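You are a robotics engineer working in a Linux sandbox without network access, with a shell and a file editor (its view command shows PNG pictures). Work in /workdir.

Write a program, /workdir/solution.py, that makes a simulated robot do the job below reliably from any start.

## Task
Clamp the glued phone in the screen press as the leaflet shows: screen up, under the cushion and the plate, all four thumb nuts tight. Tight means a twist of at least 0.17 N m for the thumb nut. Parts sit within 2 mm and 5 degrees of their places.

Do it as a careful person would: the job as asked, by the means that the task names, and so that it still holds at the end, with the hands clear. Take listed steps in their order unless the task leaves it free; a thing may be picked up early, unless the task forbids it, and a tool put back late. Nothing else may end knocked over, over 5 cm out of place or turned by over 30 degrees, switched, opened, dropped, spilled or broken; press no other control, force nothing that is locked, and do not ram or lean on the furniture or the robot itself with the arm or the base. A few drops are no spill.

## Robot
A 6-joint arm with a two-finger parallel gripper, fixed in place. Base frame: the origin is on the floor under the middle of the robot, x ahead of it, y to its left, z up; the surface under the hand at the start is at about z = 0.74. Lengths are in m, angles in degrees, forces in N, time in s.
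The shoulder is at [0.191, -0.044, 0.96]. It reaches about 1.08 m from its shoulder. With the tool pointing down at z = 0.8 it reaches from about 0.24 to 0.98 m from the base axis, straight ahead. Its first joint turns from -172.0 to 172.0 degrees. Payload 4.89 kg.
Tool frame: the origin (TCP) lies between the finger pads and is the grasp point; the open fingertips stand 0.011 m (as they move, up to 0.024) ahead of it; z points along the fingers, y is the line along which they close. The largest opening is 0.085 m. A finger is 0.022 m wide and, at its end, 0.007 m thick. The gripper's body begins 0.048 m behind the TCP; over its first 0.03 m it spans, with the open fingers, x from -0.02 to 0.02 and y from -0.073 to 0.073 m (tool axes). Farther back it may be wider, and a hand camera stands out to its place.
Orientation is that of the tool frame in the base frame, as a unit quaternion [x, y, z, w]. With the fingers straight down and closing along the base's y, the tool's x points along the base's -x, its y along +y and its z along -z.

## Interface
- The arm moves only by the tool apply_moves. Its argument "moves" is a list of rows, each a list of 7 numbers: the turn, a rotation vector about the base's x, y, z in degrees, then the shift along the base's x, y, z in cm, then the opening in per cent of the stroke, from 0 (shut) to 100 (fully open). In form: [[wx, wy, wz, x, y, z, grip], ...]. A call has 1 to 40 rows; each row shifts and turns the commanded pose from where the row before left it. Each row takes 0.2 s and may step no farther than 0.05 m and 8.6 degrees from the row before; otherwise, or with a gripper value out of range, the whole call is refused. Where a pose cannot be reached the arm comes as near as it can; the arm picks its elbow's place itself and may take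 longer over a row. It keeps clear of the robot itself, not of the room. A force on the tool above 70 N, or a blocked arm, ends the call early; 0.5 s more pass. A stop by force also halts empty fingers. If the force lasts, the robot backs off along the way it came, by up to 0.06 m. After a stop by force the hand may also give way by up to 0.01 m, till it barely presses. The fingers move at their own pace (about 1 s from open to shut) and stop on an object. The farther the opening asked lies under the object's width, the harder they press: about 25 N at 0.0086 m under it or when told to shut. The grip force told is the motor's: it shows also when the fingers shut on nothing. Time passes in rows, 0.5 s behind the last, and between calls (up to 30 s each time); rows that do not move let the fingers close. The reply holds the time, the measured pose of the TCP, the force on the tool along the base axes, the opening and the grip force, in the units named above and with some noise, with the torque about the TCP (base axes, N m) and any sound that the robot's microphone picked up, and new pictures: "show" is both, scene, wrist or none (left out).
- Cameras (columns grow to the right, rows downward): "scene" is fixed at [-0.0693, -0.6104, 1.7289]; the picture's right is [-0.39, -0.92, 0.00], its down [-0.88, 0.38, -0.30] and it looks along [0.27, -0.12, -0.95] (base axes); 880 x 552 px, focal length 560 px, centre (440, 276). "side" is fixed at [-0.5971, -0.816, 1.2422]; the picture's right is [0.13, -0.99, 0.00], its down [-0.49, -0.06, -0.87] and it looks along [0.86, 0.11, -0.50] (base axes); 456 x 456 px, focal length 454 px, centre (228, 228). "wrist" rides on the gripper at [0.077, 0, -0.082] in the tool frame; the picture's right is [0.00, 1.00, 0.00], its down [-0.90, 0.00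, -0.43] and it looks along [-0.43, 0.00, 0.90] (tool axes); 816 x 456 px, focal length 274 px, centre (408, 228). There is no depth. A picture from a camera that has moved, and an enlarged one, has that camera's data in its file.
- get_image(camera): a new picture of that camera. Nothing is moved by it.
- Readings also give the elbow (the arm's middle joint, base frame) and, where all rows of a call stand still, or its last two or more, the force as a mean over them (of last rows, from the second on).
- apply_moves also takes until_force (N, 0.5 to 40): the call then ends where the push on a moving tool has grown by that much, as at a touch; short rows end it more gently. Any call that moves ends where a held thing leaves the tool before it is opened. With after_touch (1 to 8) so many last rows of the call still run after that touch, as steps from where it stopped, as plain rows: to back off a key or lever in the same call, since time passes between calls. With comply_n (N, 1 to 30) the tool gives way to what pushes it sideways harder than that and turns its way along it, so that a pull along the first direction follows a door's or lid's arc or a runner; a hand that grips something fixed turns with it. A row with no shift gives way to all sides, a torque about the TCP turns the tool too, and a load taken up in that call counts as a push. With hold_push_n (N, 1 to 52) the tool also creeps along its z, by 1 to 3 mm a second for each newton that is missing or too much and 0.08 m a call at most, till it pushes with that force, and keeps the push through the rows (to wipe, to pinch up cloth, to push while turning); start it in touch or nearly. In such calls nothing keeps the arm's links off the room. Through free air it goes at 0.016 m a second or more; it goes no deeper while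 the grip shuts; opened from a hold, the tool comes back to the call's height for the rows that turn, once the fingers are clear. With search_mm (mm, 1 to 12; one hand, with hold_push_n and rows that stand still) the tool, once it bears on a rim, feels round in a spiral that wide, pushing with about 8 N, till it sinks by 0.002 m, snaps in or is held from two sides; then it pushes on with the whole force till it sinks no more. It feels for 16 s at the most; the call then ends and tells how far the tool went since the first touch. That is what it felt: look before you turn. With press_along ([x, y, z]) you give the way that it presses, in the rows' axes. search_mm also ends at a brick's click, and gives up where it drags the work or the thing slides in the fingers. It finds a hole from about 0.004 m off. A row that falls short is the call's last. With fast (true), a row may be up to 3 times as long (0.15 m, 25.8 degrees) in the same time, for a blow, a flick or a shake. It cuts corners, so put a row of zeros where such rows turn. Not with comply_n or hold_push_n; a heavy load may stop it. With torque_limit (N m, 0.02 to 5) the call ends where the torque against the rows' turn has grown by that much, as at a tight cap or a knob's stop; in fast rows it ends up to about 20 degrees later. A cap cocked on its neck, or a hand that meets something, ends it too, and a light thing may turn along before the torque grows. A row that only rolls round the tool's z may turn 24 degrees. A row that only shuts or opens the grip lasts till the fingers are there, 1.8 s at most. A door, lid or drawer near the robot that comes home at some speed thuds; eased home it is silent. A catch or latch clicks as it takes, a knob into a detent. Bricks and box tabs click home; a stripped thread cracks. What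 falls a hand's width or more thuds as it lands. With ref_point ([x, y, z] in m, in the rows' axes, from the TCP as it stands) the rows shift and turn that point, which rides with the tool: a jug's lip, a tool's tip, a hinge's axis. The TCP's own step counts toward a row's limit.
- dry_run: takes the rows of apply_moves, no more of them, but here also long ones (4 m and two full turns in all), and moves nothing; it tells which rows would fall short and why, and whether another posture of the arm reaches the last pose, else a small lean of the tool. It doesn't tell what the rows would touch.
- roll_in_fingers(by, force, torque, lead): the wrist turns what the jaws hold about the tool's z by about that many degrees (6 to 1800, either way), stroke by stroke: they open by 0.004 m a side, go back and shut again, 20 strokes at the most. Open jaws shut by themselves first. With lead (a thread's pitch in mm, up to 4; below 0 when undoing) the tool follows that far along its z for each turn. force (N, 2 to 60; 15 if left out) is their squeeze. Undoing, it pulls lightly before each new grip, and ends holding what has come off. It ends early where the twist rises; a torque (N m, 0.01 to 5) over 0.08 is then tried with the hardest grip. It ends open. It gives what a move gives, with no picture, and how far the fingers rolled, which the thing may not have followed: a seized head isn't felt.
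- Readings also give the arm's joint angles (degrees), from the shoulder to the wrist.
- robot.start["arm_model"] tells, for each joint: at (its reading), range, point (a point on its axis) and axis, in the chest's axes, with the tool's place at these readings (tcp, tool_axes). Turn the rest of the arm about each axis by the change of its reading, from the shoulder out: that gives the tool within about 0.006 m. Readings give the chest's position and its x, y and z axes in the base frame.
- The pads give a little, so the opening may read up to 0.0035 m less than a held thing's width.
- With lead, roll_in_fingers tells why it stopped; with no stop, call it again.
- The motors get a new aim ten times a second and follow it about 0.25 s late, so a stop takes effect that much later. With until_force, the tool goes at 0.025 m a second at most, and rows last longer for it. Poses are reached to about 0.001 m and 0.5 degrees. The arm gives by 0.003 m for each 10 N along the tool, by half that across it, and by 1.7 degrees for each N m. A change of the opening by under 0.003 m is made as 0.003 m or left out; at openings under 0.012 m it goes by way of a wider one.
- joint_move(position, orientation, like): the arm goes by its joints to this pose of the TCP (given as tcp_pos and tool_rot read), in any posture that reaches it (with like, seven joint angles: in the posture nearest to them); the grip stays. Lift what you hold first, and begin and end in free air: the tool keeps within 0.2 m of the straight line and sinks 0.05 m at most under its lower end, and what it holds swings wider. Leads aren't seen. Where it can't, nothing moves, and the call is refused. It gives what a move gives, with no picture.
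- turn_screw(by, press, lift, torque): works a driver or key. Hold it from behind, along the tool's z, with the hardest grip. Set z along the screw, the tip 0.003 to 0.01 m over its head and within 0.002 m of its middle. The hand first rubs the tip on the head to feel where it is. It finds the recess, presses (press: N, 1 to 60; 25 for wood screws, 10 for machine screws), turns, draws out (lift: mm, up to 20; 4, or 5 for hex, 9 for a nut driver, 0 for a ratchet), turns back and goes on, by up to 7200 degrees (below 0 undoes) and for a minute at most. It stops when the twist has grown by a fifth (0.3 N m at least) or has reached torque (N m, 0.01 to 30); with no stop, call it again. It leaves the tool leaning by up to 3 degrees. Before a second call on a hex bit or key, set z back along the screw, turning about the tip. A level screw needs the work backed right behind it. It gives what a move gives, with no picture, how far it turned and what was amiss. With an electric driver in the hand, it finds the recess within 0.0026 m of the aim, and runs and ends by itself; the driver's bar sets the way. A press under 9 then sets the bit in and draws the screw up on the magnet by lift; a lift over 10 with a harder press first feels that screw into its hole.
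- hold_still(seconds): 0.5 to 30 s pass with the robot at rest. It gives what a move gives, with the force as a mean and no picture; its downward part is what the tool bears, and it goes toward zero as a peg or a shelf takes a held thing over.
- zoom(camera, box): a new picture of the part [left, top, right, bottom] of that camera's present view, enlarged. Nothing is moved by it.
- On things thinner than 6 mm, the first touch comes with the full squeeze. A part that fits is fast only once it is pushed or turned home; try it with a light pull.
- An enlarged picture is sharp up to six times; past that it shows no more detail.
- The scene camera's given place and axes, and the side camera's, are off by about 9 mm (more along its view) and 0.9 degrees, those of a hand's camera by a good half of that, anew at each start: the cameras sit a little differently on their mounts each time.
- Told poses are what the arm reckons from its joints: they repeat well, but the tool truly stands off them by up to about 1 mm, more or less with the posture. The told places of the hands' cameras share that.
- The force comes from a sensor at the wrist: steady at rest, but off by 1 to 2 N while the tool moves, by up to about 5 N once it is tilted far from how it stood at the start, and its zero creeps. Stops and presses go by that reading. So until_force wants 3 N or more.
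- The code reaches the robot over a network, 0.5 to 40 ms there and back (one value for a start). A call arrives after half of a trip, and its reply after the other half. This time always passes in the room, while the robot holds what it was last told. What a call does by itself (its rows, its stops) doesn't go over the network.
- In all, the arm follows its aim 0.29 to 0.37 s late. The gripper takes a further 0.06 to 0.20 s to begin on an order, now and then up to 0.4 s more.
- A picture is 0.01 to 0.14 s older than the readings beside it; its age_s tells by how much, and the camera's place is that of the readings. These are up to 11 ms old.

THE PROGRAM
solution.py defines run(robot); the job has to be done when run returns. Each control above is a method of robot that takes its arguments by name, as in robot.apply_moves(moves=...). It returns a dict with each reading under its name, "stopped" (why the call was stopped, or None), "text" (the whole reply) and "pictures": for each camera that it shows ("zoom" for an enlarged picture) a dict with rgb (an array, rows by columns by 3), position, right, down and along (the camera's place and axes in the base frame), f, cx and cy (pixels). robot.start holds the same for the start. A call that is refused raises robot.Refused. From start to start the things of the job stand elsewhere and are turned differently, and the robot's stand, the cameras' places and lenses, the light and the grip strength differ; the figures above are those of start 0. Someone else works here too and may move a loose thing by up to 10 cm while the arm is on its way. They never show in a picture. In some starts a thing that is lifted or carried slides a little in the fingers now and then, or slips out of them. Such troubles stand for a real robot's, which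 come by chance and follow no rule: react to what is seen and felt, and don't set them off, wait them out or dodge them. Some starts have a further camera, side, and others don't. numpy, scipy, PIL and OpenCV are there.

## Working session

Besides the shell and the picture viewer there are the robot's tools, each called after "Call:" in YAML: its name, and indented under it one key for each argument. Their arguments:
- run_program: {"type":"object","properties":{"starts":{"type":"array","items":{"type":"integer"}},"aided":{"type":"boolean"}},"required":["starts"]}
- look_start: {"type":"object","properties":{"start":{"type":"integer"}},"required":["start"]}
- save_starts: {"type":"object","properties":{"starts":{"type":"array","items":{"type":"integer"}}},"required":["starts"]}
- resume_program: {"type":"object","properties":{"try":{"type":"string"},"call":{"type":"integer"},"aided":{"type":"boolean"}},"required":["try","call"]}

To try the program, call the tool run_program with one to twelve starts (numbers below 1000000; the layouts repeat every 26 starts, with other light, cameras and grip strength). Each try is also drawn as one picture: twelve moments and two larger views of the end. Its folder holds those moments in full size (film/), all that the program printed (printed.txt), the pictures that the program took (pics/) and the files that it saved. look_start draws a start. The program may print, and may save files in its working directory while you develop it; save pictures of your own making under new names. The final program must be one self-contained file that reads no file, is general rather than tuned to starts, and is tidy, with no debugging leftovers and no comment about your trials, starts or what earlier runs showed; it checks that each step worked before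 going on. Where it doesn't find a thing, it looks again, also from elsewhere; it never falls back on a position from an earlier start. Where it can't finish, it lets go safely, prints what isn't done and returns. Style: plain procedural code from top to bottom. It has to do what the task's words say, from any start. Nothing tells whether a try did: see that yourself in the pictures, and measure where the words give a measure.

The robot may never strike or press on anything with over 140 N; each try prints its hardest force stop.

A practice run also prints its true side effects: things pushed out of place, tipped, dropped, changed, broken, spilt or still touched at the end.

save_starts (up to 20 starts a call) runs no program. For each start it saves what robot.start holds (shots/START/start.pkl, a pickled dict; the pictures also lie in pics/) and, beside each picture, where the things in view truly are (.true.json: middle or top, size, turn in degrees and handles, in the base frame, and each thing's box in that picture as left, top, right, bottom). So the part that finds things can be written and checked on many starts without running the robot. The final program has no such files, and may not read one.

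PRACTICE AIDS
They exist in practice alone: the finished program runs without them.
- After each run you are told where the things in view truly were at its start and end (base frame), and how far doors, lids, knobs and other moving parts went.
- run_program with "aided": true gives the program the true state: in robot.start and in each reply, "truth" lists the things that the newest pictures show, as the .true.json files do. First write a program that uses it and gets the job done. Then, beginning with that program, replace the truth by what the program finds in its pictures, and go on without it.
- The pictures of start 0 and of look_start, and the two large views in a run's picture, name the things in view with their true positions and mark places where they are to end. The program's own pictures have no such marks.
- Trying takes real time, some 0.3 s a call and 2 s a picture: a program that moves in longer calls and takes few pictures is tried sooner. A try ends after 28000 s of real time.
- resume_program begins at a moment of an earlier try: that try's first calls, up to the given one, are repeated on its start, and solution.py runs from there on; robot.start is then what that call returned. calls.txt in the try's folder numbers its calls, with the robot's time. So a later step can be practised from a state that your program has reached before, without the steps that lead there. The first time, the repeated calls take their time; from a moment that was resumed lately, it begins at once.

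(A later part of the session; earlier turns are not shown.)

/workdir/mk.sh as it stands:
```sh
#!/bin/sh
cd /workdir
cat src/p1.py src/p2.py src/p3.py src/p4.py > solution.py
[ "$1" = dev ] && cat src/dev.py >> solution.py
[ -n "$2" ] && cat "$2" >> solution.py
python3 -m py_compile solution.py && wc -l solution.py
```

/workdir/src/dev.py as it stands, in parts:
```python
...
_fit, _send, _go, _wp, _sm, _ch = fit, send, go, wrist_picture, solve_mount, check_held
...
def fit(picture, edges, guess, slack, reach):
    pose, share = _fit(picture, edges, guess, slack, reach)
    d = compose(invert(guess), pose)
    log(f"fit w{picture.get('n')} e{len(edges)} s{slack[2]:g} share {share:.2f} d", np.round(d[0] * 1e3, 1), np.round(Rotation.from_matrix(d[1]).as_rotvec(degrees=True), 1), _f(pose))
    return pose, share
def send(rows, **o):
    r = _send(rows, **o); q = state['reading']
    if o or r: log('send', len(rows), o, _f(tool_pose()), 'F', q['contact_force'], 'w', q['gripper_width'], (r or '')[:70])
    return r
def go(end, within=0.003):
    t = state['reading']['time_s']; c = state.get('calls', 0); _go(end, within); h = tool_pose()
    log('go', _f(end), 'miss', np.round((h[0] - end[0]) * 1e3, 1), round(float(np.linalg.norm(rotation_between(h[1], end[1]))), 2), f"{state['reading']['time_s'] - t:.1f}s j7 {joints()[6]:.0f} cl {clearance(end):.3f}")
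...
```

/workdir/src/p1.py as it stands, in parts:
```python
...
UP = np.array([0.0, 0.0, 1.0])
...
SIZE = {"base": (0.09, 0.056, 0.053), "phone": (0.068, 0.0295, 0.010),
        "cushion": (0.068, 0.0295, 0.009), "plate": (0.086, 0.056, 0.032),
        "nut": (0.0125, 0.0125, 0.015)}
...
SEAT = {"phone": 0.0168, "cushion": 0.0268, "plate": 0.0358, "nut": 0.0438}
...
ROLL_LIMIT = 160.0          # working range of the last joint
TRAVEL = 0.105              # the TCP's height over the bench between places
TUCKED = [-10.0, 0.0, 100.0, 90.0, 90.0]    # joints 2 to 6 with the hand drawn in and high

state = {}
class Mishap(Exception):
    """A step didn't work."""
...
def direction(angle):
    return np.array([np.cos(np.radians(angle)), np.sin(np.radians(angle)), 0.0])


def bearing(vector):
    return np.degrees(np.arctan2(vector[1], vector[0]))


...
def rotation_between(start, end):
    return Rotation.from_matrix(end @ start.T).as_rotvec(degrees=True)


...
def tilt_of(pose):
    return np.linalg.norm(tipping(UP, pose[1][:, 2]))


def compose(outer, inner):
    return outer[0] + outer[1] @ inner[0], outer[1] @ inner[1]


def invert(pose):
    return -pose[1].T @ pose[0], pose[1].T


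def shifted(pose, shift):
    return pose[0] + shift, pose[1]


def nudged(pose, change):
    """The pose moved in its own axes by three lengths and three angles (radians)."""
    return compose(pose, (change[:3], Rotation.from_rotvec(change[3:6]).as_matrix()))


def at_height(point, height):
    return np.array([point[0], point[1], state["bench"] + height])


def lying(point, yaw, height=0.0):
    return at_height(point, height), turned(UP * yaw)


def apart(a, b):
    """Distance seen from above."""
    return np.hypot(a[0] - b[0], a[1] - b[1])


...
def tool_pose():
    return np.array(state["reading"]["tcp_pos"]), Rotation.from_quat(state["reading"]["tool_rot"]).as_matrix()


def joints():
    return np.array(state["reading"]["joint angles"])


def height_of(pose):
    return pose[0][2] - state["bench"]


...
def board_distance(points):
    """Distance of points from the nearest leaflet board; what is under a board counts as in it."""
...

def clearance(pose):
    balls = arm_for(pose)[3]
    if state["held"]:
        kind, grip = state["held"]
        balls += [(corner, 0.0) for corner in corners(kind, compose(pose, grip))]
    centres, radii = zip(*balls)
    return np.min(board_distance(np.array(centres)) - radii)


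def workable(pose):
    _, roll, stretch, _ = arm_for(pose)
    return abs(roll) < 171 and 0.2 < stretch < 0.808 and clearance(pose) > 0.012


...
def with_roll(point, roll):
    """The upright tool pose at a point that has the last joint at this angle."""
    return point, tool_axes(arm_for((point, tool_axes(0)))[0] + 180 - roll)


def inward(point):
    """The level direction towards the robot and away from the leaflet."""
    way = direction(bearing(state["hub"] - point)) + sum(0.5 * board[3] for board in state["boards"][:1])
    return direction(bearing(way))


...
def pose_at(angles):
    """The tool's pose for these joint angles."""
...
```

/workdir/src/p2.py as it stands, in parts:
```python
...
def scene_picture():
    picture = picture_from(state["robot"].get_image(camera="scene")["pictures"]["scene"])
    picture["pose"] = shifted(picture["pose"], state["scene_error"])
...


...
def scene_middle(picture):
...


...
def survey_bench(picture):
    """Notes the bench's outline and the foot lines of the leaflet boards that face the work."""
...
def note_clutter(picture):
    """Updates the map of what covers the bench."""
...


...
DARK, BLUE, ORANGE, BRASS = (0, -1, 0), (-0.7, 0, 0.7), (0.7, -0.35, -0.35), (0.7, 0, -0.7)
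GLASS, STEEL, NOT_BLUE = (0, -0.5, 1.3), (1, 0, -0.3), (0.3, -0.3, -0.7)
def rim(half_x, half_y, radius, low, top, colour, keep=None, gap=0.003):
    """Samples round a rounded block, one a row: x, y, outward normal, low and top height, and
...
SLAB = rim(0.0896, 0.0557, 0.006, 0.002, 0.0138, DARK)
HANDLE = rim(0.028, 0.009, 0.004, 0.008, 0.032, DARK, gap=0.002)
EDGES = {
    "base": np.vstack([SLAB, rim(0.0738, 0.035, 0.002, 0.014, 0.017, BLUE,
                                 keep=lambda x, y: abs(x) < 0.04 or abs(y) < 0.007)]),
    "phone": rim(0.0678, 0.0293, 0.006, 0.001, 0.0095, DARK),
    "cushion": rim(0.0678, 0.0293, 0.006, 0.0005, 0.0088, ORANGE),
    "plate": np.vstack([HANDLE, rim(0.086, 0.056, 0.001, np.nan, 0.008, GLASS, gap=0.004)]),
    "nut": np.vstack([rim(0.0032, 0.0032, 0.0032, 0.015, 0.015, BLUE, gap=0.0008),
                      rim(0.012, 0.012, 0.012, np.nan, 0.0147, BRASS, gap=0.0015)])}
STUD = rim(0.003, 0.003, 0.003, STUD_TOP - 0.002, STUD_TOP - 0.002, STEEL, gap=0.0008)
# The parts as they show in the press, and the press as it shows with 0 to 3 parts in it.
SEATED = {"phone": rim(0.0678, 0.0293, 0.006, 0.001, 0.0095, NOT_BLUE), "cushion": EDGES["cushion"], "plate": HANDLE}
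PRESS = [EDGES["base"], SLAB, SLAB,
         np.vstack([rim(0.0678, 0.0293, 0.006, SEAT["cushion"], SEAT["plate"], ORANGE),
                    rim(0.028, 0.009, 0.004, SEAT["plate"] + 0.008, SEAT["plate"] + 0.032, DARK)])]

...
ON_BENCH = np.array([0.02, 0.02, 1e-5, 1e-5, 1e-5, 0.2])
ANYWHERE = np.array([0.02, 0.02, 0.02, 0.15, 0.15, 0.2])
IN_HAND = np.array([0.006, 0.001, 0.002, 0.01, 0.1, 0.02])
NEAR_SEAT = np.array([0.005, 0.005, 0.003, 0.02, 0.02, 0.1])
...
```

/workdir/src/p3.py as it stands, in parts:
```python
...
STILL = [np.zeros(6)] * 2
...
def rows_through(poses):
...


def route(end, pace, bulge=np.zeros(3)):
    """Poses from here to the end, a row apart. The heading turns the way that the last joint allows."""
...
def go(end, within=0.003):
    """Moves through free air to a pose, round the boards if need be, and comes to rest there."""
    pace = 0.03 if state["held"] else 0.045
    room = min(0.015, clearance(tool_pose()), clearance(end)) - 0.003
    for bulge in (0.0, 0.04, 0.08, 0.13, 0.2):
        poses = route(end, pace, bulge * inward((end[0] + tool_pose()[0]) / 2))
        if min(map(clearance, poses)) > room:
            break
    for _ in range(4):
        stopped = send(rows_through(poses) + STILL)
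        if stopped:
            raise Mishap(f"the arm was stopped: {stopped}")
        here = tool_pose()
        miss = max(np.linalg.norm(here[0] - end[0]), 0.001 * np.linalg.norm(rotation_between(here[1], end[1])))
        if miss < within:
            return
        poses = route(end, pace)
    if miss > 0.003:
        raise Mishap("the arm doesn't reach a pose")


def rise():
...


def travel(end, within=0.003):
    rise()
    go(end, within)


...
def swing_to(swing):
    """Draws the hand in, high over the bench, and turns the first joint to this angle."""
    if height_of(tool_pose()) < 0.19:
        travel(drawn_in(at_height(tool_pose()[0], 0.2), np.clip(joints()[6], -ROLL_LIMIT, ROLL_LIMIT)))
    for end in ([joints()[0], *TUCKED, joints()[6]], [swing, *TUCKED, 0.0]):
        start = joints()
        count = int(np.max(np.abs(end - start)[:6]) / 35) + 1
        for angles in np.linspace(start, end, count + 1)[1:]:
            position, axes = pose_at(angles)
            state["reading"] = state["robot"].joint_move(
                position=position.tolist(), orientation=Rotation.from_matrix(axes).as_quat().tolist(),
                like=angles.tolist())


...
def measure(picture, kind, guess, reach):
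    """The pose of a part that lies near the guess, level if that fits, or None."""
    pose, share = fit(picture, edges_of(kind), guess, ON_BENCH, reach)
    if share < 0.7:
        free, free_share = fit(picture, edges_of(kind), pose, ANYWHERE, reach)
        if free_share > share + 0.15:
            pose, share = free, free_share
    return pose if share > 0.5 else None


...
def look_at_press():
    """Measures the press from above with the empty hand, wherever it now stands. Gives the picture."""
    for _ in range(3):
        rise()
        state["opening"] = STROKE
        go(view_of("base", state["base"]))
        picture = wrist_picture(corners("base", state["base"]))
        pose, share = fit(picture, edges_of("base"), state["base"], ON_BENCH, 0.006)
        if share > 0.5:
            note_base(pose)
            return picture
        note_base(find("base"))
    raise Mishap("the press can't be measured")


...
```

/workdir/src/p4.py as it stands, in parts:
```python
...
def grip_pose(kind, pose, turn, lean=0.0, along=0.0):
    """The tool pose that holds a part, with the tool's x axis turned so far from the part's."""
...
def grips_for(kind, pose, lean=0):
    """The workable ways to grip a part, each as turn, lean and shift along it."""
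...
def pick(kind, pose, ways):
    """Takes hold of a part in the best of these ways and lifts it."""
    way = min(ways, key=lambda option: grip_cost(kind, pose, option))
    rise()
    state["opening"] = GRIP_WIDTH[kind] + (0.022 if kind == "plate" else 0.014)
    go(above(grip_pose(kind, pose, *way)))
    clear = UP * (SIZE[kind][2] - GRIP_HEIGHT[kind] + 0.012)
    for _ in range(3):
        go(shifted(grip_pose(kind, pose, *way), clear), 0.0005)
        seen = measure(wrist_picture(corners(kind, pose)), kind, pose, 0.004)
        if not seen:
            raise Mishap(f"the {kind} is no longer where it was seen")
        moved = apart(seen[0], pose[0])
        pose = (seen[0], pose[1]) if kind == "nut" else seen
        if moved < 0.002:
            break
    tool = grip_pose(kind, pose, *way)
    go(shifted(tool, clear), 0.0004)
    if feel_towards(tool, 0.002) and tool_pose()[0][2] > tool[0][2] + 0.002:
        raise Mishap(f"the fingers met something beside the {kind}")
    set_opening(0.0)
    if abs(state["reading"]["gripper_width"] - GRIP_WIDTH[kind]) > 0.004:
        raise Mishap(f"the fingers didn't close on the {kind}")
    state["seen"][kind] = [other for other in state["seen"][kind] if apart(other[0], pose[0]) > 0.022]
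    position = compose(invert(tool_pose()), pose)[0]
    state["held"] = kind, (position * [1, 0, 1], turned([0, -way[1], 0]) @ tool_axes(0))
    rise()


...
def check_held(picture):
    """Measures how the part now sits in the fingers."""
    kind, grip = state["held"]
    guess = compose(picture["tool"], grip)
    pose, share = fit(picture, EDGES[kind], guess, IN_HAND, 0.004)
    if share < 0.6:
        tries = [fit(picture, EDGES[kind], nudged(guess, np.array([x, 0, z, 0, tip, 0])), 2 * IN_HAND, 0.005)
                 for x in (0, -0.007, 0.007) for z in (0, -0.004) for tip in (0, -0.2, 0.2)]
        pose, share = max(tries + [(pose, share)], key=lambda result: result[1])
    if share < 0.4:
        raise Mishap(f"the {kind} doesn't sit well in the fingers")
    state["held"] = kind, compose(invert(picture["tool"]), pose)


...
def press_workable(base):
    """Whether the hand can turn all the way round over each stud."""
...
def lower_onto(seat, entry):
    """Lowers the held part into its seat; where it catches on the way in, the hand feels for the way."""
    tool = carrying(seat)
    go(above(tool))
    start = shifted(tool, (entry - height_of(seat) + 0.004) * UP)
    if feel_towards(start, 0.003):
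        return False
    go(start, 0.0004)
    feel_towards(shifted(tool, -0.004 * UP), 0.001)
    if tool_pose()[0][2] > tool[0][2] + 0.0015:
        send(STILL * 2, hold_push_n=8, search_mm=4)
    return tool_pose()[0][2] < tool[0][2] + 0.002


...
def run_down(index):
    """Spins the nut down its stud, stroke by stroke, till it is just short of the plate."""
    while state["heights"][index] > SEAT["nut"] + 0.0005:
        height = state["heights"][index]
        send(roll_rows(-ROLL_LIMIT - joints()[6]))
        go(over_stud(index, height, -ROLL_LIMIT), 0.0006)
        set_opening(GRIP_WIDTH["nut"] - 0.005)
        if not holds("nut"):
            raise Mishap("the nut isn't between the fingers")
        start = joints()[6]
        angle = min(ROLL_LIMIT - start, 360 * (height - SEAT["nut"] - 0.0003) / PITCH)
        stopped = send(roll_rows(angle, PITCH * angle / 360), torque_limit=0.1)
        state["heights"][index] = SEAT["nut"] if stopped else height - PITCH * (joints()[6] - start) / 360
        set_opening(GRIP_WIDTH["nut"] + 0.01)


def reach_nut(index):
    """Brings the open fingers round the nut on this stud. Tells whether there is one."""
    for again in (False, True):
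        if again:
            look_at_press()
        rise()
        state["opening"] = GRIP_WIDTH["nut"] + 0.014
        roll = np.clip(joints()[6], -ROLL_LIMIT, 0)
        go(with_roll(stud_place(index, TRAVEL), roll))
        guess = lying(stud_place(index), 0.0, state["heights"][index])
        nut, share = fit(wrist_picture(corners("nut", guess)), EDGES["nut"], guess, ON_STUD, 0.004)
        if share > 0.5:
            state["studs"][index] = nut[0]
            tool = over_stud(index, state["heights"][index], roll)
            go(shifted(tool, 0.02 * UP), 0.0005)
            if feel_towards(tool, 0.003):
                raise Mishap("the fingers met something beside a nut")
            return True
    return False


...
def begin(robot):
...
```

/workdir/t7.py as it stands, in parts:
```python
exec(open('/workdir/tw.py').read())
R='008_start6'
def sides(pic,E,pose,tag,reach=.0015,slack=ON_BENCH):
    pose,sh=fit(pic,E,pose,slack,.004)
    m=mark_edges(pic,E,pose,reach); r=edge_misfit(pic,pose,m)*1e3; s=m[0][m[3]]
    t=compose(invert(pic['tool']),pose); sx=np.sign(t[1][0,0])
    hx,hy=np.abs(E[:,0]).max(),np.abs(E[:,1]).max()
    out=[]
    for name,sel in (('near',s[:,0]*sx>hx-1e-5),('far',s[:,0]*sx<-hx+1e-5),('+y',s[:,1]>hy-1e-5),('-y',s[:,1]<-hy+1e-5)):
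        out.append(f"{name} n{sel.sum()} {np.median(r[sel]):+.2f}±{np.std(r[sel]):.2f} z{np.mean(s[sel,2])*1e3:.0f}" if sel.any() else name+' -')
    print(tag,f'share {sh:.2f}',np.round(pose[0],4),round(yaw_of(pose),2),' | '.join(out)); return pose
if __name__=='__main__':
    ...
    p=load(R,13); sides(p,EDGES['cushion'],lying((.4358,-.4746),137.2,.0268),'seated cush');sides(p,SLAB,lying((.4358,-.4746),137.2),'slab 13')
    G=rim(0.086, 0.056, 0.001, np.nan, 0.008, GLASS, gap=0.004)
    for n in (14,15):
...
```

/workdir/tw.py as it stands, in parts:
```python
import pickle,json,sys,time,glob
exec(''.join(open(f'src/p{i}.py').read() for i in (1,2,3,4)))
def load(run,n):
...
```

```bash
cd /workdir && python3 - <<'EOF'
import re
def sub(f,a,b,n=1):
    s=open(f).read(); assert s.count(a)>=1,(f,a); 
    if n==1: assert s.count(a)==1,(f,a,s.count(a))
    open(f,'w').write(s.replace(a,b))
P1,P2,P3,P4=[f'src/p{i}.py' for i in (1,2,3,4)]
# mast + easy point
sub(P1,'''TUCKED = [-10.0''','''MAST = (-0.075, -0.174)     # the camera mast on the robot's stand
TUCKED = [-10.0''')
sub(P1,'''def clearance(pose):
    balls''','''def clearance(pose):
    """The room that the arm and what it holds have from the boards and the mast."""
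    balls''')
sub(P1,'''    centres, radii = zip(*balls)
    return np.min(board_distance(np.array(centres)) - radii)''','''    centres, radii = map(np.array, zip(*balls))
    return np.min(np.minimum(board_distance(centres), apart(centres.T, MAST) - 0.015) - radii)''')
sub(P1,'''    """The level direction towards the robot and away from the leaflet."""
    way = direction(bearing(state["hub"] - point)) + sum(0.5 * board[3] for board in state["boards"][:1])
    return direction(bearing(way))''','''    """The level direction to where the arm works at ease: half stretched, and away from boards and mast."""
    easy = state["hub"] + 0.55 * direction(max(bearing(state["middle"] - state["hub"]), -70))
    return direction(bearing(easy + sum(0.08 * board[3] for board in state["boards"][:1]) - point))''')
# edges
sub(P2,'''HANDLE = rim(0.028, 0.009, 0.004, 0.008, 0.032, DARK, gap=0.002)''','''HANDLE = rim(0.0279, 0.0089, 0.004, 0.008, 0.0313, DARK, gap=0.002)''')
sub(P2,'''"phone": rim(0.0678, 0.0293, 0.006, 0.001, 0.0095, DARK)''','''"phone": rim(0.0677, 0.029, 0.006, 0.001, 0.0095, DARK)''')
sub(P2,'''rim(0.086, 0.056, 0.001, np.nan, 0.008, GLASS, gap=0.004)''','''rim(0.0859, 0.0557, 0.001, np.nan, 0.008, GLASS, gap=0.004)''')
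sub(P2,'''SEATED = {"phone": rim(0.0678, 0.0293, 0.006, 0.001, 0.0095, NOT_BLUE), "cushion": EDGES["cushion"], "plate": HANDLE}
PRESS = [EDGES["base"], SLAB, SLAB,
         np.vstack([rim(0.0678, 0.0293, 0.006, SEAT["cushion"], SEAT["plate"], ORANGE),
                    rim(0.028, 0.009, 0.004, SEAT["plate"] + 0.008, SEAT["plate"] + 0.032, DARK)])]''','''SEATED = dict(EDGES, phone=rim(0.0677, 0.029, 0.006, 0.001, 0.0095, NOT_BLUE))
PRESS = [EDGES["base"], SLAB, SLAB, EDGES["plate"] + SEAT["plate"] * np.array([0, 0, 0, 0, 1, 1, 0, 0, 0])]''')
# go
sub(P3,'''def go(end, within=0.003):''','''def go(end):''')
sub(P3,'''    for _ in range(4):
        stopped = send(rows_through(poses) + STILL)''','''    for _ in range(3):
        stopped = send(rows_through(poses) + STILL)''')
sub(P3,'''        miss = max(np.linalg.norm(here[0] - end[0]), 0.001 * np.linalg.norm(rotation_between(here[1], end[1])))
        if miss < within:
            return
        poses = route(end, pace)
    if miss > 0.003:
        raise Mishap("the arm doesn't reach a pose")''','''        if np.linalg.norm(here[0] - end[0]) < 0.002 and np.linalg.norm(rotation_between(here[1], end[1])) < 2:
            return
        poses = route(end, pace)
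    raise Mishap("the arm doesn't reach a pose")''')
sub(P3,'''def travel(end, within=0.003):
    rise()
    go(end, within)''','''def travel(end):
    rise()
    go(end)''')
sub(P3,'''    for end in ([joints()[0], *TUCKED, joints()[6]], [swing, *TUCKED, 0.0]):
        start = joints()''','''    stations = [[joints()[0], *TUCKED, joints()[6]]]
    if joints()[1] < -45:
        # An arm that is bent over backwards has room to unfold only when it points ahead.
        stations = [[0.0, *joints()[1:]], [0.0, *TUCKED, 0.0]]
    for end in [*stations, [max(swing, -85.0), *TUCKED, 0.0]]:
        start = joints()''')
sub(P3,'''        if free_share > share + 0.15:
            pose''','''        if free_share > share + 0.15 and (tilt_of(free) > 4 or abs(height_of(free)) > 0.0035):
            pose''')
sub(P4,'''go(shifted(grip_pose(kind, pose, *way), clear), 0.0005)''','''go(shifted(grip_pose(kind, pose, *way), clear))''')
sub(P4,'''    go(shifted(tool, clear), 0.0004)
''','''    if np.linalg.norm(tool[0] + clear - tool_pose()[0]) > 0.0015:
        go(shifted(tool, clear))
''')
sub(P4,'''    go(start, 0.0004)
''','')
sub(P4,'''-ROLL_LIMIT), 0.0006)''','''-ROLL_LIMIT))''')
sub(P4,'''go(shifted(tool, 0.02 * UP), 0.0005)''','''go(shifted(tool, 0.02 * UP))''')
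sub(P4,'''    guess = compose(picture["tool"], grip)
    pose, share = fit(picture, EDGES[kind], guess, IN_HAND, 0.004)
    if share < 0.6:
        tries = [fit(picture, EDGES[kind], nudged(''','''    guess, edges = compose(picture["tool"], grip), EDGES[kind].copy()
    if kind == "cushion":
        edges[:, 1] *= (picture["opening"] - 0.0006) / (2 * SIZE[kind][1])    # it is squashed
    pose, share = fit(picture, edges, guess, IN_HAND, 0.004)
    if share < 0.6:
        tries = [fit(picture, edges, nudged(''')
sub('src/dev.py','''def go(end, within=0.003):''','''def go(end):''')
sub('src/dev.py','''_go(end, within)''','''_go(end)''')
EOF
cat > t8.py <<'EOF'
exec(open('/workdir/tw.py').read())
R='008_start6'
def rep(tag,pic,E,g,slack,reach=.004):
    pose,sh=fit(pic,E,g,slack,reach); d=compose(invert(g),pose)
    print(tag,f'{sh:.2f}',np.round(d[0]*1e3,1),np.round(Rotation.from_matrix(d[1]).as_rotvec(degrees=True),1))
for n in (6,7): p=load(R,n); [rep('phone',p,EDGES['phone'],lying((.4486,-.6724),29.3),s) for s in (ON_BENCH,ANYWHERE)]
p=load(R,9); rep('seated',p,SEATED['phone'],lying((.4353,-.4746),137.2,.0168),NEAR_SEAT)
for n in (8,12,16,25,34,39,44):
    p=load(R,n); k,g=state['held']; E=EDGES[k].copy()
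    if k=='cushion': E[:,1]*=(p['opening']-.0006)/.059
    rep('held '+k,p,E,compose(p['tool'],g),IN_HAND)
for n in (14,15): p=load(R,n); [rep('plate',p,EDGES['plate'],lying((.5461,-.2202),135.3),s) for s in (ON_BENCH,ANYWHERE)]
for n in (17,18,21,27,30,36,41):
    p=load(R,n); rep('press3',p,PRESS[3],lying((.4353,-.4748),137.2),ON_BENCH,.006)
p=load(R,17); rep('seated',p,SEATED['plate'],lying((.4353,-.4748),137.2,.0358),NEAR_SEAT)
for n,c in ((19,(.6964,-.3151)),(23,(.6876,-.262)),(24,(.6876,-.262)),(28,(.653,-.4372)),(29,(.653,-.4372)),(37,(.5924,-.5243)),(38,(.5924,-.5243)),(42,(.6585,-.3703)),(43,(.6585,-.3703))):
    p=load(R,n); [rep(f'nut {n}',p,EDGES['nut'],lying(c,0),s) for s in (ON_BENCH,np.array([.02,.02,.02,1e-5,1e-5,1e-5]))]
EOF
python3 t8.py
```

```text
phone 0.94 [-0.   0.4 -0. ] [ 0.   0.  -0.1]
phone 0.98 [ 0.1  0.4 -0.7] [ 0.2 -0.2 -0. ]
phone 1.00 [-0.1  0.5 -0. ] [-0. -0. -0.]
phone 1.00 [-0.1  0.5 -0.5] [ 0.  -0.6 -0. ]
seated 0.75 [-0.1 -0.2 -0.2] [-0.2  0.2 -0.3]
held phone 0.97 [ 0.9 -0.4  1.4] [ 0.  -0.9 -0.1]
held cushion 0.90 [-0.7 -0.3  0. ] [0.  0.  0.3]
held plate 0.96 [-0.8 -0.5 -0.6] [-0.1  0.3 -0.2]
held nut 0.98 [-1.5 -0.4 -1.4] [ 0.1  0.2 -0. ]
held nut 0.98 [ 0.3 -0.4 -2.9] [ 0. -1.  0.]
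held nut 0.83 [-0.4 -0.4 -3. ] [ 0.  -1.3  0. ]
held nut 1.00 [-0.4 -0.5 -1.4] [ 0.1 -0.  -0. ]
plate 0.97 [-0.   0.3 -0. ] [ 0.  -0.   0.2]
plate 0.97 [-0.1  0.3 -0.4] [0.1 0.2 0.2]
plate 0.99 [-0.1  0.2 -0. ] [-0. -0.  0.]
plate 0.99 [-0.2  0.3 -0.5] [0.1 0.1 0.1]
press3 1.00 [ 0.4 -0.2  0. ] [ 0.   0.  -0.4]
press3 1.00 [ 0.5 -0.2  0. ] [ 0.   0.  -0.4]
press3 1.00 [ 0.5 -0.4  0. ] [ 0.   0.  -0.4]
press3 0.92 [ 0.3  0.1 -0. ] [-0.   0.  -0.3]
press3 0.91 [ 0.4 -0.1 -0. ] [-0.   0.  -0.3]
press3 0.91 [ 0.6 -0.1  0. ] [-0.  -0.  -0.2]
press3 0.86 [ 0.3 -0.2 -0. ] [-0.  -0.  -0.2]
seated 0.98 [ 0.4 -0.1 -0.1] [ 0.3  0.2 -0.4]
nut 19 0.80 [-0.2  0.2  0. ] [-0.  -0.   2.1]
nut 19 0.82 [ 0.3 -0.1 -1.1] [-0. -0. -0.]
nut 23 0.73 [ 0.8 -0.3  0. ] [ 0.  -0.  -1.3]
nut 23 0.80 [ 1.6 -0.1 -2.1] [0. 0. 0.]
nut 24 1.00 [ 0. -0. -0.] [ 0.   0.  -2.2]
nut 24 0.98 [ 0.7 -0.5 -1.4] [0. 0. 0.]
nut 28 0.74 [-0.5  0.5  0. ] [-0.  -0.   3.7]
nut 28 0.71 [-2.6  1.5 -5.3] [-0. -0.  0.]
nut 29 1.00 [ 0.  0. -0.] [ 0.  0. -1.]
nut 29 1.00 [-1.   0.6 -1.9] [ 0.  0. -0.]
nut 37 0.75 [-0.3  0.5  0. ] [-0.  -0.   1.7]
nut 37 0.74 [-2.4  1.6 -5.2] [-0. -0.  0.]
nut 38 1.00 [-0.  -0.1 -0. ] [0.  0.  0.8]
nut 38 1.00 [-0.9  0.4 -1.7] [ 0.  0. -0.]
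nut 42 0.72 [-0.6  0.6  0. ] [-0.  -0.   3.1]
nut 42 0.70 [-2.7  1.8 -5.5] [-0. -0.  0.]
nut 43 0.98 [ 0.  0. -0.] [ 0.   0.  -0.5]
nut 43 1.00 [-1.1  0.7 -2. ] [0. 0. 0.]
```

```bash
cd /workdir && sed -i 's/rim(0.0032, 0.0032, 0.0032, 0.015, 0.015, BLUE/rim(0.00315, 0.00315, 0.00315, 0.015, 0.015, BLUE/; s/rim(0.012, 0.012, 0.012, np.nan, 0.0147, BRASS/rim(0.01183, 0.01183, 0.01183, np.nan, 0.0147, BRASS/' src/p2.py && python3 t8.py | grep nut | head -8
cat > t9.py <<'EOF'
# offline: per start, comfortable point, workability of all parts
exec(open('/workdir/tw.py').read())
import types
for i in map(int,sys.argv[1:]):
    s=pickle.load(open(f'shots/{i}/start.pkl','rb'))
    begin(types.SimpleNamespace(start=s,get_image=lambda camera: s))
    sc=scene_picture(); state['middle']=scene_middle(sc); survey_bench(sc); note_clutter(sc)
    easy = state["hub"] + 0.55 * direction(max(bearing(state["middle"] - state["hub"]), -70))+ sum(0.08 * board[3] for board in state["boards"][:1])
    ok=[workable(with_roll(at_height(easy,h),r)) for h in (.02,.1,.2) for r in (-160,0,160)]
    sw=max(bearing(state["middle"] - state["hub"]) - 18,-85)
    th={}
    for cam in ('scene','side','wrist'):
        try: t=json.load(open(f'shots/{i}/pics/000_{cam}.true.json'))
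        except: continue
        for x in t['things']: th[(x['name'],tuple(x['centre']))]=x
    o=[]
    for (n,c),x in th.items():
        k=n.split()[-1]
        if k in SIZE and n.split()[0] in('press','glued','thumb'):
            pose=lying(c,x['yaw'])
            if k=='base': o.append('base '+('ok' if press_workable(pose) else 'MOVE'))
            else:
                w=len(grips_for(k,pose))
                if k=='nut' and not w: o.append('nutLEAN'+str(next((l for l in range(10,46,5) if grips_for(k,pose,l)),None)))
                elif k!='nut': o.append(f'{k} {w or "DRAG"}')
    print(i,np.round(easy[:2],2),all(ok),'j1',round(s['joint angles'][0]),'j2',round(s['joint angles'][1]),'swing',round(sw),f'cl {clearance(pose_at([sw,*TUCKED,0])):.2f}',len(state['boards']),*o,flush=True)
EOF
python3 t9.py $(seq 0 25)
```

```text
held nut 0.98 [-1.  -0.4 -0.6] [ 0.1  0.7 -0. ]
held nut 1.00 [ 0.6 -0.4 -2.2] [ 0.  -0.4  0. ]
held nut 0.84 [ 0.1 -0.4 -2.2] [ 0.  -0.9  0. ]
held nut 1.00 [-0.1 -0.4 -0.7] [ 0.1  0.5 -0. ]
nut 19 0.84 [0. 0. 0.] [-0.  0.  1.]
nut 19 0.82 [-0.5  0.4  1.2] [-0.  0. -0.]
nut 23 0.86 [ 1.  -0.3  0. ] [0.  0.  1.9]
nut 23 0.84 [ 0.9 -0.3  0.3] [0. 0. 0.]
0 [ 0.19 -0.46] True j1 -109 j2 -7 swing -85 cl 0.09 5 base ok phone 2 cushion 6 plate 2
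1 [ 0.19 -0.46] True j1 74 j2 -92 swing -85 cl 0.09 3 base ok phone 3 cushion DRAG plate 2
2 [ 0.4  -0.36] True j1 -53 j2 -1 swing -59 cl 0.14 4 base ok phone 6 cushion 6 plate 2
3 [ 0.38 -0.37] True j1 -106 j2 -8 swing -61 cl 0.14 3 base ok phone 6 cushion 3 plate 2
4 [0.53 0.09] True j1 -35 j2 -10 swing -2 cl 0.10 5 base ok phone 6 cushion DRAG plate 2
5 [ 0.42 -0.33] True j1 -55 j2 13 swing -55 cl 0.15 5 base ok phone 6 cushion DRAG plate 2
6 [ 0.39 -0.37] True j1 -88 j2 -9 swing -61 cl 0.14 3 base ok phone 6 cushion 6 plate 1
7 [ 0.42 -0.34] True j1 2 j2 9 swing -55 cl 0.15 4 base ok phone 6 cushion 6 plate 2
8 [ 0.19 -0.46] True j1 76 j2 -92 swing -85 cl 0.09 5 base ok phone 6 cushion 6 plate 2 nutLEAN10
9 [0.54 0.04] True j1 -39 j2 -1 swing -8 cl 0.11 5 base ok phone 6 cushion 3 plate 2
10 [ 0.6  -0.07] True j1 -57 j2 -1 swing -34 cl 0.14 4 base ok phone 6 cushion 6 plate DRAG nutLEAN25
11 [0.61 0.14] True j1 5 j2 9 swing -11 cl 0.11 3 base ok phone 3 cushion 6 plate DRAG nutLEAN10 nutLEAN30
12 [ 0.53 -0.1 ] True j1 -64 j2 -2 swing -35 cl 0.14 4 base ok phone 6 cushion 6 plate 2 nutLEAN10 nutLEAN10
13 [ 0.39 -0.36] True j1 -77 j2 17 swing -59 cl 0.14 2 base ok phone 6 cushion 6 plate 2
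14 [0.41 0.37] True j1 53 j2 17 swing 21 cl 0.08 3 base ok phone 6 cushion 6 plate 2
15 [0.46 0.27] True j1 53 j2 2 swing 12 cl 0.09 3 base ok phone 6 cushion 6 plate 2 nutLEAN15
16 [ 0.31 -0.44] True j1 -37 j2 13 swing -71 cl 0.12 2 base ok phone 6 cushion DRAG plate 2
17 [ 0.41 -0.35] True j1 -92 j2 -1 swing -57 cl 0.14 3 base ok phone 6 cushion DRAG plate 2
18 [0.35 0.39] True j1 63 j2 6 swing 41 cl 0.06 4 base ok phone 6 cushion DRAG plate 2
19 [0.46 0.25] True j1 -31 j2 -12 swing 10 cl 0.09 4 base ok phone 6 cushion 6 plate 2 nutLEAN15
20 [ 0.39 -0.37] True j1 -92 j2 -8 swing -60 cl 0.14 4 base ok phone 6 cushion DRAG plate 2
21 [ 0.4  -0.36] True j1 -28 j2 3 swing -59 cl 0.14 2 base MOVE phone DRAG cushion 6 plate 2
22 [ 0.42 -0.33] True j1 -94 j2 8 swing -54 cl 0.15 3 base ok phone 6 cushion DRAG plate 2
23 [ 0.41 -0.36] True j1 -67 j2 5 swing -57 cl 0.14 3 base ok phone 6 cushion DRAG plate 2
24 [ 0.18 -0.47] True j1 -83 j2 -13 swing -85 cl 0.09 5 base ok phone 6 cushion 6 plate 2
25 [0.39 0.36] True j1 -18 j2 0 swing 24 cl 0.07 2 base ok phone 6 cushion 6 plate 1
```

```bash
cd /workdir && ./mk.sh dev
```

```text
1398 solution.py
```

Call:
run_program:
  starts: [0,1,2,4,8,10,11,12,15,18,21,24]

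```text
start 0: the program ran to its end; ended at 1447 s after 507 calls; force stops 0; side effects: none; picture: runs/010_start0/film.png
truly, at the start (base frame, m): press base middle [0.237, -0.769, 0.767], turned 128.0 degrees; glued phone middle [-0.11, -0.728, 0.745], turned -29.0 degrees; press cushion middle [0.06, -0.854, 0.744], turned 14.0 degrees; press plate middle [0.345, -0.649, 0.756], turned 150.0 degrees; thumb nut middle [0.514, -0.644, 0.747], turned -112.0 degrees; thumb nut middle [0.378, -0.523, 0.747], turned -102.0 degrees; thumb nut middle [0.195, -0.878, 0.747], turned 98.0 degrees; thumb nut middle [0.07, -0.646, 0.747], turned 103.0 degrees
truly, at the end (base frame, m): press base middle [0.238, -0.766, 0.767], turned 125.0 degrees; glued phone middle [0.238, -0.766, 0.762], turned -55.0 degrees; press cushion middle [0.239, -0.766, 0.771], turned -55.0 degrees; press plate middle [0.239, -0.766, 0.792], turned 125.0 degrees; thumb nut middle [0.233, -0.682, 0.791], turned 177.0 degrees; thumb nut middle [0.161, -0.732, 0.791], turned -21.0 degrees; thumb nut middle [0.316, -0.8, 0.791], turned -48.0 degrees; thumb nut middle [0.243, -0.85, 0.791], turned 33.0 degrees; leaflet middle [0.349, -1.002, 0.873], turned -135.0 degrees
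Mishap: the fingers didn't meet the phone.
Mishap: the cushion slipped out of the fingers.
Mishap: the nut slipped out of the fingers.
Mishap: the nut slipped out of the fingers.
Mishap: the nut slipped out of the fingers.
Not done: nuts tightened.
sim 1447s real 2533s pics 85

start 1: the program ran to its end; ended at 1410 s after 469 calls; force stops 0; side effects: none; picture: runs/010_start1/film.png
truly, at the start (base frame, m): press base middle [0.111, -0.688, 0.767], turned 65.0 degrees; glued phone middle [-0.06, -0.835, 0.745], turned -102.0 degrees; press cushion middle [0.095, -0.94, 0.744], turned -154.0 degrees; press plate middle [0.221, -0.475, 0.756], turned 173.0 degrees; thumb nut middle [0.181, -0.821, 0.747], turned 16.0 degrees; thumb nut middle [0.341, -0.713, 0.747], turned -130.0 degrees; thumb nut middle [0.27, -0.819, 0.747], turned 62.0 degrees; thumb nut middle [0.312, -0.852, 0.747], turned 48.0 degrees
truly, at the end (base frame, m): press base middle [0.116, -0.679, 0.767], turned 61.0 degrees; glued phone middle [0.116, -0.679, 0.762], turned -119.0 degrees; press cushion middle [0.116, -0.679, 0.771], turned -118.0 degrees; press plate middle [0.117, -0.678, 0.792], turned -119.0 degrees; thumb nut middle [0.043, -0.721, 0.792], turned -106.0 degrees; thumb nut middle [0.112, -0.595, 0.791], turned 24.0 degrees; thumb nut middle [0.12, -0.763, 0.791], turned -157.0 degrees; thumb nut middle [0.19, -0.637, 0.791], turned 101.0 degrees
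Mishap: a nut isn't on its stud.
Not done: nuts tightened.
sim 1410s real 2807s pics 79

start 2: the program ran to its end; ended at 1091 s after 417 calls; force stops 0; side effects: none; picture: runs/010_start2/film.png
truly, at the start (base frame, m): press base middle [0.608, -0.401, 0.767], turned -1.0 degrees; glued phone middle [0.502, -0.664, 0.745], turned -113.0 degrees; press cushion middle [0.657, -0.59, 0.744], turned 114.0 degrees; press plate middle [0.633, -0.217, 0.756], turned -74.0 degrees; thumb nut middle [0.75, -0.562, 0.747], turned -49.0 degrees; thumb nut middle [0.467, -0.461, 0.747], turned -85.0 degrees; thumb nut middle [0.781, -0.312, 0.747], turned 113.0 degrees; thumb nut middle [0.756, -0.109, 0.747], turned -31.0 degrees; new keypad middle [0.578, -0.04, 0.757], turned -90.0 degrees; small parts mat middle [0.62, -0.04, 0.746], turned -90.0 degrees; new screen middle [0.662, -0.04, 0.756], turned -90.0 degrees
truly, at the end (base frame, m): press base middle [0.606, -0.397, 0.767], turned 1.0 degrees; glued phone middle [0.606, -0.397, 0.762], turned -179.0 degrees; press cushion middle [0.606, -0.397, 0.771], turned -179.0 degrees; press plate middle [0.607, -0.397, 0.792], turned 1.0 degrees; thumb nut middle [0.533, -0.355, 0.791], turned -133.0 degrees; thumb nut middle [0.677, -0.352, 0.791], turned -41.0 degrees; thumb nut middle [0.535, -0.443, 0.791], turned 47.0 degrees; thumb nut middle [0.679, -0.44, 0.791], turned -140.0 degrees; new keypad middle [0.578, -0.04, 0.757], turned -90.0 degrees; small parts mat middle [0.62, -0.04, 0.746], turned -90.0 degrees; new screen middle [0.662, -0.04, 0.756], turned -90.0 degrees
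Mishap: the phone is no longer where it was seen.
The phone is clamped and all four nuts are tight.
sim 1091s real 2063s pics 65

start 4: the program ran to its end; ended at 1949 s after 475 calls; force stops 0; side effects: none; picture: runs/010_start4/film.png
truly, at the start (base frame, m): press base middle [0.683, 0.057, 0.767], turned -142.0 degrees; glued phone middle [0.83, 0.263, 0.745], turned -105.0 degrees; press cushion middle [1.004, -0.04, 0.744], turned 175.0 degrees; press plate middle [0.59, 0.271, 0.756], turned -149.0 degrees; thumb nut middle [0.717, 0.562, 0.747], turned 152.0 degrees; thumb nut middle [0.884, 0.127, 0.747], turned 96.0 degrees; thumb nut middle [0.709, 0.391, 0.747], turned 174.0 degrees; thumb nut middle [0.919, 0.026, 0.747], turned -132.0 degrees
truly, at the end (base frame, m): press base middle [0.672, 0.061, 0.767], turned -140.0 degrees; glued phone middle [0.672, 0.06, 0.762], turned -140.0 degrees; press cushion middle [0.672, 0.061, 0.771], turned -139.0 degrees; press plate middle [0.672, 0.061, 0.792], turned -139.0 degrees; thumb nut middle [0.646, -0.02, 0.791], turned -65.0 degrees; thumb nut middle [0.588, 0.047, 0.791], turned -171.0 degrees; thumb nut middle [0.755, 0.074, 0.791], turned 22.0 degrees; thumb nut middle [0.698, 0.141, 0.791], turned -82.0 degrees
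Mishap: a nut turns without getting tight.
Not done: nuts tightened.
sim 1949s real 3696s pics 73

start 8: the program ran to its end; ended at 1117 s after 480 calls; force stops 0; side effects: none; picture: runs/010_start8/film.png
truly, at the start (base frame, m): press base middle [0.346, -0.739, 0.767], turned -58.0 degrees; glued phone middle [-0.08, -0.809, 0.745], turned 11.0 degrees; press cushion middle [0.097, -0.867, 0.744], turned -59.0 degrees; press plate middle [0.114, -0.648, 0.756], turned -173.0 degrees; thumb nut middle [0.218, -0.767, 0.747], turned -126.0 degrees; thumb nut middle [0.447, -0.601, 0.747], turned 131.0 degrees; thumb nut middle [0.274, -0.89, 0.747], turned 144.0 degrees; thumb nut middle [0.189, -0.854, 0.747], turned 43.0 degrees
truly, at the end (base frame, m): press base middle [0.346, -0.738, 0.767], turned -59.0 degrees; glued phone middle [0.346, -0.738, 0.762], turned -59.0 degrees; press cushion middle [0.346, -0.738, 0.771], turned -59.0 degrees; press plate middle [0.345, -0.738, 0.792], turned 121.0 degrees; thumb nut middle [0.345, -0.823, 0.791], turned 18.0 degrees; thumb nut middle [0.421, -0.777, 0.791], turned 41.0 degrees; thumb nut middle [0.271, -0.699, 0.791], turned 137.0 degrees; thumb nut middle [0.346, -0.654, 0.791], turned -59.0 degrees; leaflet middle [0.388, -1.027, 0.873], turned -137.0 degrees; new screen middle [0.511, -0.496, 0.756], turned -135.0 degrees; small parts mat middle [0.481, -0.466, 0.746], turned -135.0 degrees; new keypad middle [0.451, -0.437, 0.757], turned -135.0 degrees
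Mishap: the base can't be found.
Mishap: the cushion slipped out of the fingers.
Mishap: the plate slipped out of the fingers.
Mishap: the press has been moved.
Mishap: the press has been moved.
Mishap: the nut is out of reach.
The phone is clamped and all four nuts are tight.
sim 1117s real 1834s pics 78

start 10: the program ran to its end; ended at 502 s after 222 calls; force stops 0; side effects: none; picture: runs/010_start10/film.png
truly, at the start (base frame, m): press base middle [0.818, -0.01, 0.767], turned -4.0 degrees; glued phone middle [0.539, -0.056, 0.745], turned -38.0 degrees; press cushion middle [0.876, -0.24, 0.744], turned 18.0 degrees; press plate middle [1.064, -0.018, 0.756], turned 19.0 degrees; thumb nut middle [0.793, -0.141, 0.747], turned -123.0 degrees; thumb nut middle [1.041, -0.178, 0.747], turned 170.0 degrees; thumb nut middle [0.87, -0.115, 0.747], turned -74.0 degrees; thumb nut middle [0.69, -0.075, 0.747], turned 101.0 degrees; frame glue carton middle [0.39, -0.475, 0.78], turned 174.0 degrees
truly, at the end (base frame, m): press base middle [0.815, -0.012, 0.767], turned -4.0 degrees; glued phone middle [0.815, -0.011, 0.762], turned 176.0 degrees; press cushion middle [0.815, -0.012, 0.771], turned -4.0 degrees; press plate middle [1.064, -0.018, 0.756], turned 19.0 degrees; thumb nut middle [0.793, -0.141, 0.747], turned -123.0 degrees; thumb nut middle [1.041, -0.178, 0.747], turned 170.0 degrees; thumb nut middle [0.87, -0.115, 0.747], turned -74.0 degrees; thumb nut middle [0.69, -0.075, 0.747], turned 101.0 degrees; leaflet middle [0.859, -0.444, 0.873], turned 175.0 degrees
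Mishap: the cushion doesn't lie right in the press.
Mishap: the cushion doesn't go into the press.
Mishap: the cushion doesn't lie right in the press.
Mishap: the cushion doesn't lie right in the press.
Mishap: the cushion doesn't lie right in the press.
Mishap: the cushion doesn't lie right in the press.
Giving up: it failed six times.
Not done: cushion, plate, nuts put on, nuts tightened.
sim 502s real 709s pics 45

start 11: the program ran to its end; ended at 213 s after 122 calls; force stops 0; side effects: none; picture: runs/010_start11/film.png
truly, at the start (base frame, m): press base middle [0.767, 0.134, 0.767], turned -155.0 degrees; glued phone middle [0.533, 0.25, 0.745], turned -174.0 degrees; press cushion middle [0.602, 0.05, 0.744], turned -96.0 degrees; press plate middle [1.047, 0.264, 0.756], turned -123.0 degrees; thumb nut middle [0.931, -0.104, 0.747], turned -160.0 degrees; thumb nut middle [0.686, 0.01, 0.747], turned 148.0 degrees; thumb nut middle [0.846, -0.089, 0.747], turned 72.0 degrees; thumb nut middle [1.085, 0.059, 0.747], turned -60.0 degrees
truly, at the end (base frame, m): press base middle [0.767, 0.134, 0.767], turned -155.0 degrees; glued phone middle [0.767, 0.134, 0.762], turned -155.0 degrees; press cushion middle [0.602, 0.05, 0.744], turned -96.0 degrees; press plate middle [1.047, 0.264, 0.756], turned -123.0 degrees; thumb nut middle [0.931, -0.104, 0.747], turned -160.0 degrees; thumb nut middle [0.686, 0.01, 0.747], turned 148.0 degrees; thumb nut middle [0.846, -0.089, 0.747], turned 72.0 degrees; thumb nut middle [1.085, 0.059, 0.747], turned -60.0 degrees; leaflet middle [0.741, -0.247, 0.873], turned 179.0 degrees
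Mishap: the phone is no longer where it was seen.
Mishap: the phone doesn't lie right in the press.
Mishap: the phone is no longer where it was seen.
Mishap: the phone is no longer where it was seen.
Mishap: the phone is no longer where it was seen.
Mishap: the phone is no longer where it was seen.
Giving up: it failed six times.
Not done: phone, cushion, plate, nuts put on, nuts tightened.
sim 213s real 266s pics 30

start 12: the program ran to its end; ended at 104 s after 60 calls; force stops 0; side effects: none; picture: runs/010_start12/film.png
truly, at the start (base frame, m): press base middle [0.536, -0.253, 0.767], turned -82.0 degrees; glued phone middle [0.829, -0.321, 0.745], turned 169.0 degrees; press cushion middle [0.68, -0.434, 0.744], turned 162.0 degrees; press plate middle [0.874, -0.107, 0.756], turned 58.0 degrees; thumb nut middle [0.719, -0.284, 0.747], turned -57.0 degrees; thumb nut middle [0.691, -0.168, 0.747], turned 77.0 degrees; thumb nut middle [0.984, 0.0, 0.747], turned -101.0 degrees; thumb nut middle [0.99, -0.204, 0.747], turned -126.0 degrees
truly, at the end (base frame, m): press base middle [0.536, -0.253, 0.767], turned -82.0 degrees; glued phone middle [0.829, -0.321, 0.745], turned 169.0 degrees; press cushion middle [0.68, -0.434, 0.744], turned 162.0 degrees; press plate middle [0.874, -0.107, 0.756], turned 58.0 degrees; thumb nut middle [0.719, -0.284, 0.747], turned -57.0 degrees; thumb nut middle [0.691, -0.168, 0.747], turned 77.0 degrees; thumb nut middle [0.984, 0.0, 0.747], turned -101.0 degrees; thumb nut middle [0.99, -0.204, 0.747], turned -126.0 degrees
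Mishap: the press isn't where it was seen.
Mishap: the press isn't where it was seen.
Mishap: the press isn't where it was seen.
Mishap: the press isn't where it was seen.
Mishap: the press isn't where it was seen.
Mishap: the press isn't where it was seen.
Giving up: it failed six times.
Not done: phone, cushion, plate, nuts put on, nuts tightened.
sim 104s real 145s pics 21

start 15: the program ran to its end; ended at 1224 s after 470 calls; force stops 0; side effects: none; picture: runs/010_start15/film.png
truly, at the start (base frame, m): press base middle [0.468, 0.39, 0.767], turned -178.0 degrees; glued phone middle [0.593, 0.224, 0.745], turned 145.0 degrees; press cushion middle [0.746, 0.252, 0.744], turned -102.0 degrees; press plate middle [0.62, 0.557, 0.756], turned -93.0 degrees; thumb nut middle [0.716, 0.524, 0.747], turned 26.0 degrees; thumb nut middle [0.778, 0.636, 0.747], turned -144.0 degrees; thumb nut middle [0.732, 0.462, 0.747], turned 28.0 degrees; thumb nut middle [0.63, 0.407, 0.747], turned -131.0 degrees
truly, at the end (base frame, m): press base middle [0.467, 0.387, 0.767], turned -179.0 degrees; glued phone middle [0.466, 0.387, 0.762], turned -179.0 degrees; press cushion middle [0.467, 0.387, 0.771], turned -178.0 degrees; press plate middle [0.467, 0.388, 0.792], turned -179.0 degrees; thumb nut middle [0.537, 0.433, 0.791], turned 131.0 degrees; thumb nut middle [0.394, 0.429, 0.791], turned -7.0 degrees; thumb nut middle [0.396, 0.342, 0.791], turned 69.0 degrees; thumb nut middle [0.54, 0.345, 0.791], turned 4.0 degrees
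Mishap: the plate is no longer where it was seen.
Mishap: the press has been moved.
Not done: nuts tightened.
sim 1224s real 2068s pics 74

start 18: the program ran to its end; ended at 372 s after 181 calls; force stops 0; side effects: none; picture: runs/010_start18/film.png
truly, at the start (base frame, m): press base middle [0.487, 0.494, 0.767], turned -108.0 degrees; glued phone middle [0.536, 0.743, 0.745], turned -161.0 degrees; press cushion middle [0.787, 0.7, 0.744], turned 120.0 degrees; press plate middle [0.286, 0.557, 0.756], turned 174.0 degrees; thumb nut middle [0.176, 0.712, 0.747], turned -176.0 degrees; thumb nut middle [0.29, 0.751, 0.747], turned -111.0 degrees; thumb nut middle [0.373, 0.749, 0.747], turned -119.0 degrees; thumb nut middle [0.663, 0.666, 0.747], turned -35.0 degrees; new keypad middle [0.04, 0.578, 0.757], turned 0.0 degrees; small parts mat middle [0.04, 0.62, 0.746], turned 0.0 degrees; new screen middle [0.04, 0.662, 0.756], turned 0.0 degrees; worn keypad middle [-0.12, 0.594, 0.77], turned 0.0 degrees; front shell middle [-0.12, 0.62, 0.77], turned 0.0 degrees
truly, at the end (base frame, m): press base middle [0.483, 0.492, 0.767], turned -109.0 degrees; glued phone middle [0.483, 0.492, 0.762], turned 71.0 degrees; press cushion middle [0.483, 0.492, 0.771], turned 71.0 degrees; press plate middle [0.286, 0.557, 0.756], turned 174.0 degrees; thumb nut middle [0.176, 0.712, 0.747], turned -176.0 degrees; thumb nut middle [0.29, 0.751, 0.747], turned -111.0 degrees; thumb nut middle [0.373, 0.749, 0.747], turned -119.0 degrees; thumb nut middle [0.663, 0.666, 0.747], turned -35.0 degrees
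Mishap: the cushion doesn't lie right in the press.
Mishap: the cushion doesn't lie right in the press.
Mishap: the cushion doesn't lie right in the press.
Mishap: the cushion doesn't lie right in the press.
Mishap: the cushion doesn't lie right in the press.
Mishap: the cushion doesn't lie right in the press.
Giving up: it failed six times.
Not done: cushion, plate, nuts put on, nuts tightened.
sim 372s real 505s pics 42

start 21: the program ran to its end; ended at 517 s after 252 calls; force stops 0; side effects: none; picture: runs/010_start21/film.png
truly, at the start (base frame, m): press base middle [0.573, -0.744, 0.767], turned 52.0 degrees; glued phone middle [0.793, -0.592, 0.745], turned -101.0 degrees; press cushion middle [0.527, -0.503, 0.744], turned -31.0 degrees; press plate middle [0.759, -0.325, 0.756], turned -168.0 degrees; thumb nut middle [0.607, -0.395, 0.747], turned 157.0 degrees; thumb nut middle [0.834, -0.152, 0.747], turned 54.0 degrees; thumb nut middle [0.864, -0.2, 0.747], turned 85.0 degrees; thumb nut middle [0.696, -0.17, 0.747], turned 157.0 degrees; new keypad middle [0.678, -0.04, 0.757], turned -90.0 degrees; small parts mat middle [0.72, -0.04, 0.746], turned -90.0 degrees; new screen middle [0.762, -0.04, 0.756], turned -90.0 degrees; worn keypad middle [0.694, 0.12, 0.77], turned -90.0 degrees; front shell middle [0.72, 0.12, 0.77], turned -90.0 degrees; cracked screen middle [0.746, 0.12, 0.769], turned -90.0 degrees
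truly, at the end (base frame, m): press base middle [0.687, -0.544, 0.767], turned 61.0 degrees; glued phone middle [0.687, -0.544, 0.762], turned -119.0 degrees; press cushion middle [0.687, -0.544, 0.771], turned 61.0 degrees; press plate middle [0.687, -0.544, 0.792], turned -119.0 degrees; thumb nut middle [0.69, -0.628, 0.792], turned -68.0 degrees; thumb nut middle [0.76, -0.503, 0.796], turned -76.0 degrees; thumb nut middle [0.683, -0.46, 0.792], turned 1.0 degrees; thumb nut middle [0.696, -0.17, 0.747], turned 157.0 degrees; leaflet middle [1.009, -0.529, 0.873], turned -93.0 degrees
Mishap: the nut's thread didn't take.
Mishap: the base is out of reach.
Mishap: the base is out of reach.
Mishap: the base is out of reach.
Mishap: the base is out of reach.
Mishap: the base is out of reach.
Giving up: it failed six times.
Not done: nuts put on, nuts tightened.
sim 517s real 779s pics 47

start 24: the program ran to its end; ended at 307 s after 147 calls; force stops 0; side effects: none; picture: runs/010_start24/film.png
truly, at the start (base frame, m): press base middle [0.138, -0.774, 0.767], turned -135.0 degrees; glued phone middle [-0.044, -0.744, 0.745], turned -120.0 degrees; press cushion middle [0.02, -0.878, 0.744], turned -38.0 degrees; press plate middle [0.253, -0.543, 0.756], turned -71.0 degrees; thumb nut middle [0.23, -0.851, 0.747], turned 0.0 degrees; thumb nut middle [0.484, -0.648, 0.747], turned 57.0 degrees; thumb nut middle [0.363, -0.672, 0.747], turned 72.0 degrees; thumb nut middle [0.081, -0.685, 0.747], turned 125.0 degrees; new keypad middle [0.451, -0.437, 0.757], turned -135.0 degrees; small parts mat middle [0.481, -0.467, 0.746], turned -135.0 degrees; new screen middle [0.511, -0.496, 0.756], turned -135.0 degrees; worn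 keypad middle [0.576, -0.335, 0.77], turned -135.0 degrees
truly, at the end (base frame, m): press base middle [0.138, -0.774, 0.767], turned -135.0 degrees; glued phone middle [-0.044, -0.744, 0.745], turned -120.0 degrees; press cushion middle [0.02, -0.878, 0.744], turned -38.0 degrees; press plate middle [0.253, -0.543, 0.756], turned -71.0 degrees; thumb nut middle [0.23, -0.851, 0.747], turned 0.0 degrees; thumb nut middle [0.484, -0.648, 0.747], turned 57.0 degrees; thumb nut middle [0.363, -0.672, 0.747], turned 72.0 degrees; thumb nut middle [0.081, -0.685, 0.747], turned 125.0 degrees; leaflet middle [0.37, -1.011, 0.873], turned -125.0 degrees
Mishap: the base can't be found.
Mishap: the base can't be found.
Mishap: the base can't be found.
Mishap: the base can't be found.
Mishap: the base can't be found.
Mishap: the base can't be found.
Giving up: it failed six times.
Not done: phone, cushion, plate, nuts put on, nuts tightened.
sim 308s real 398s pics 36
```

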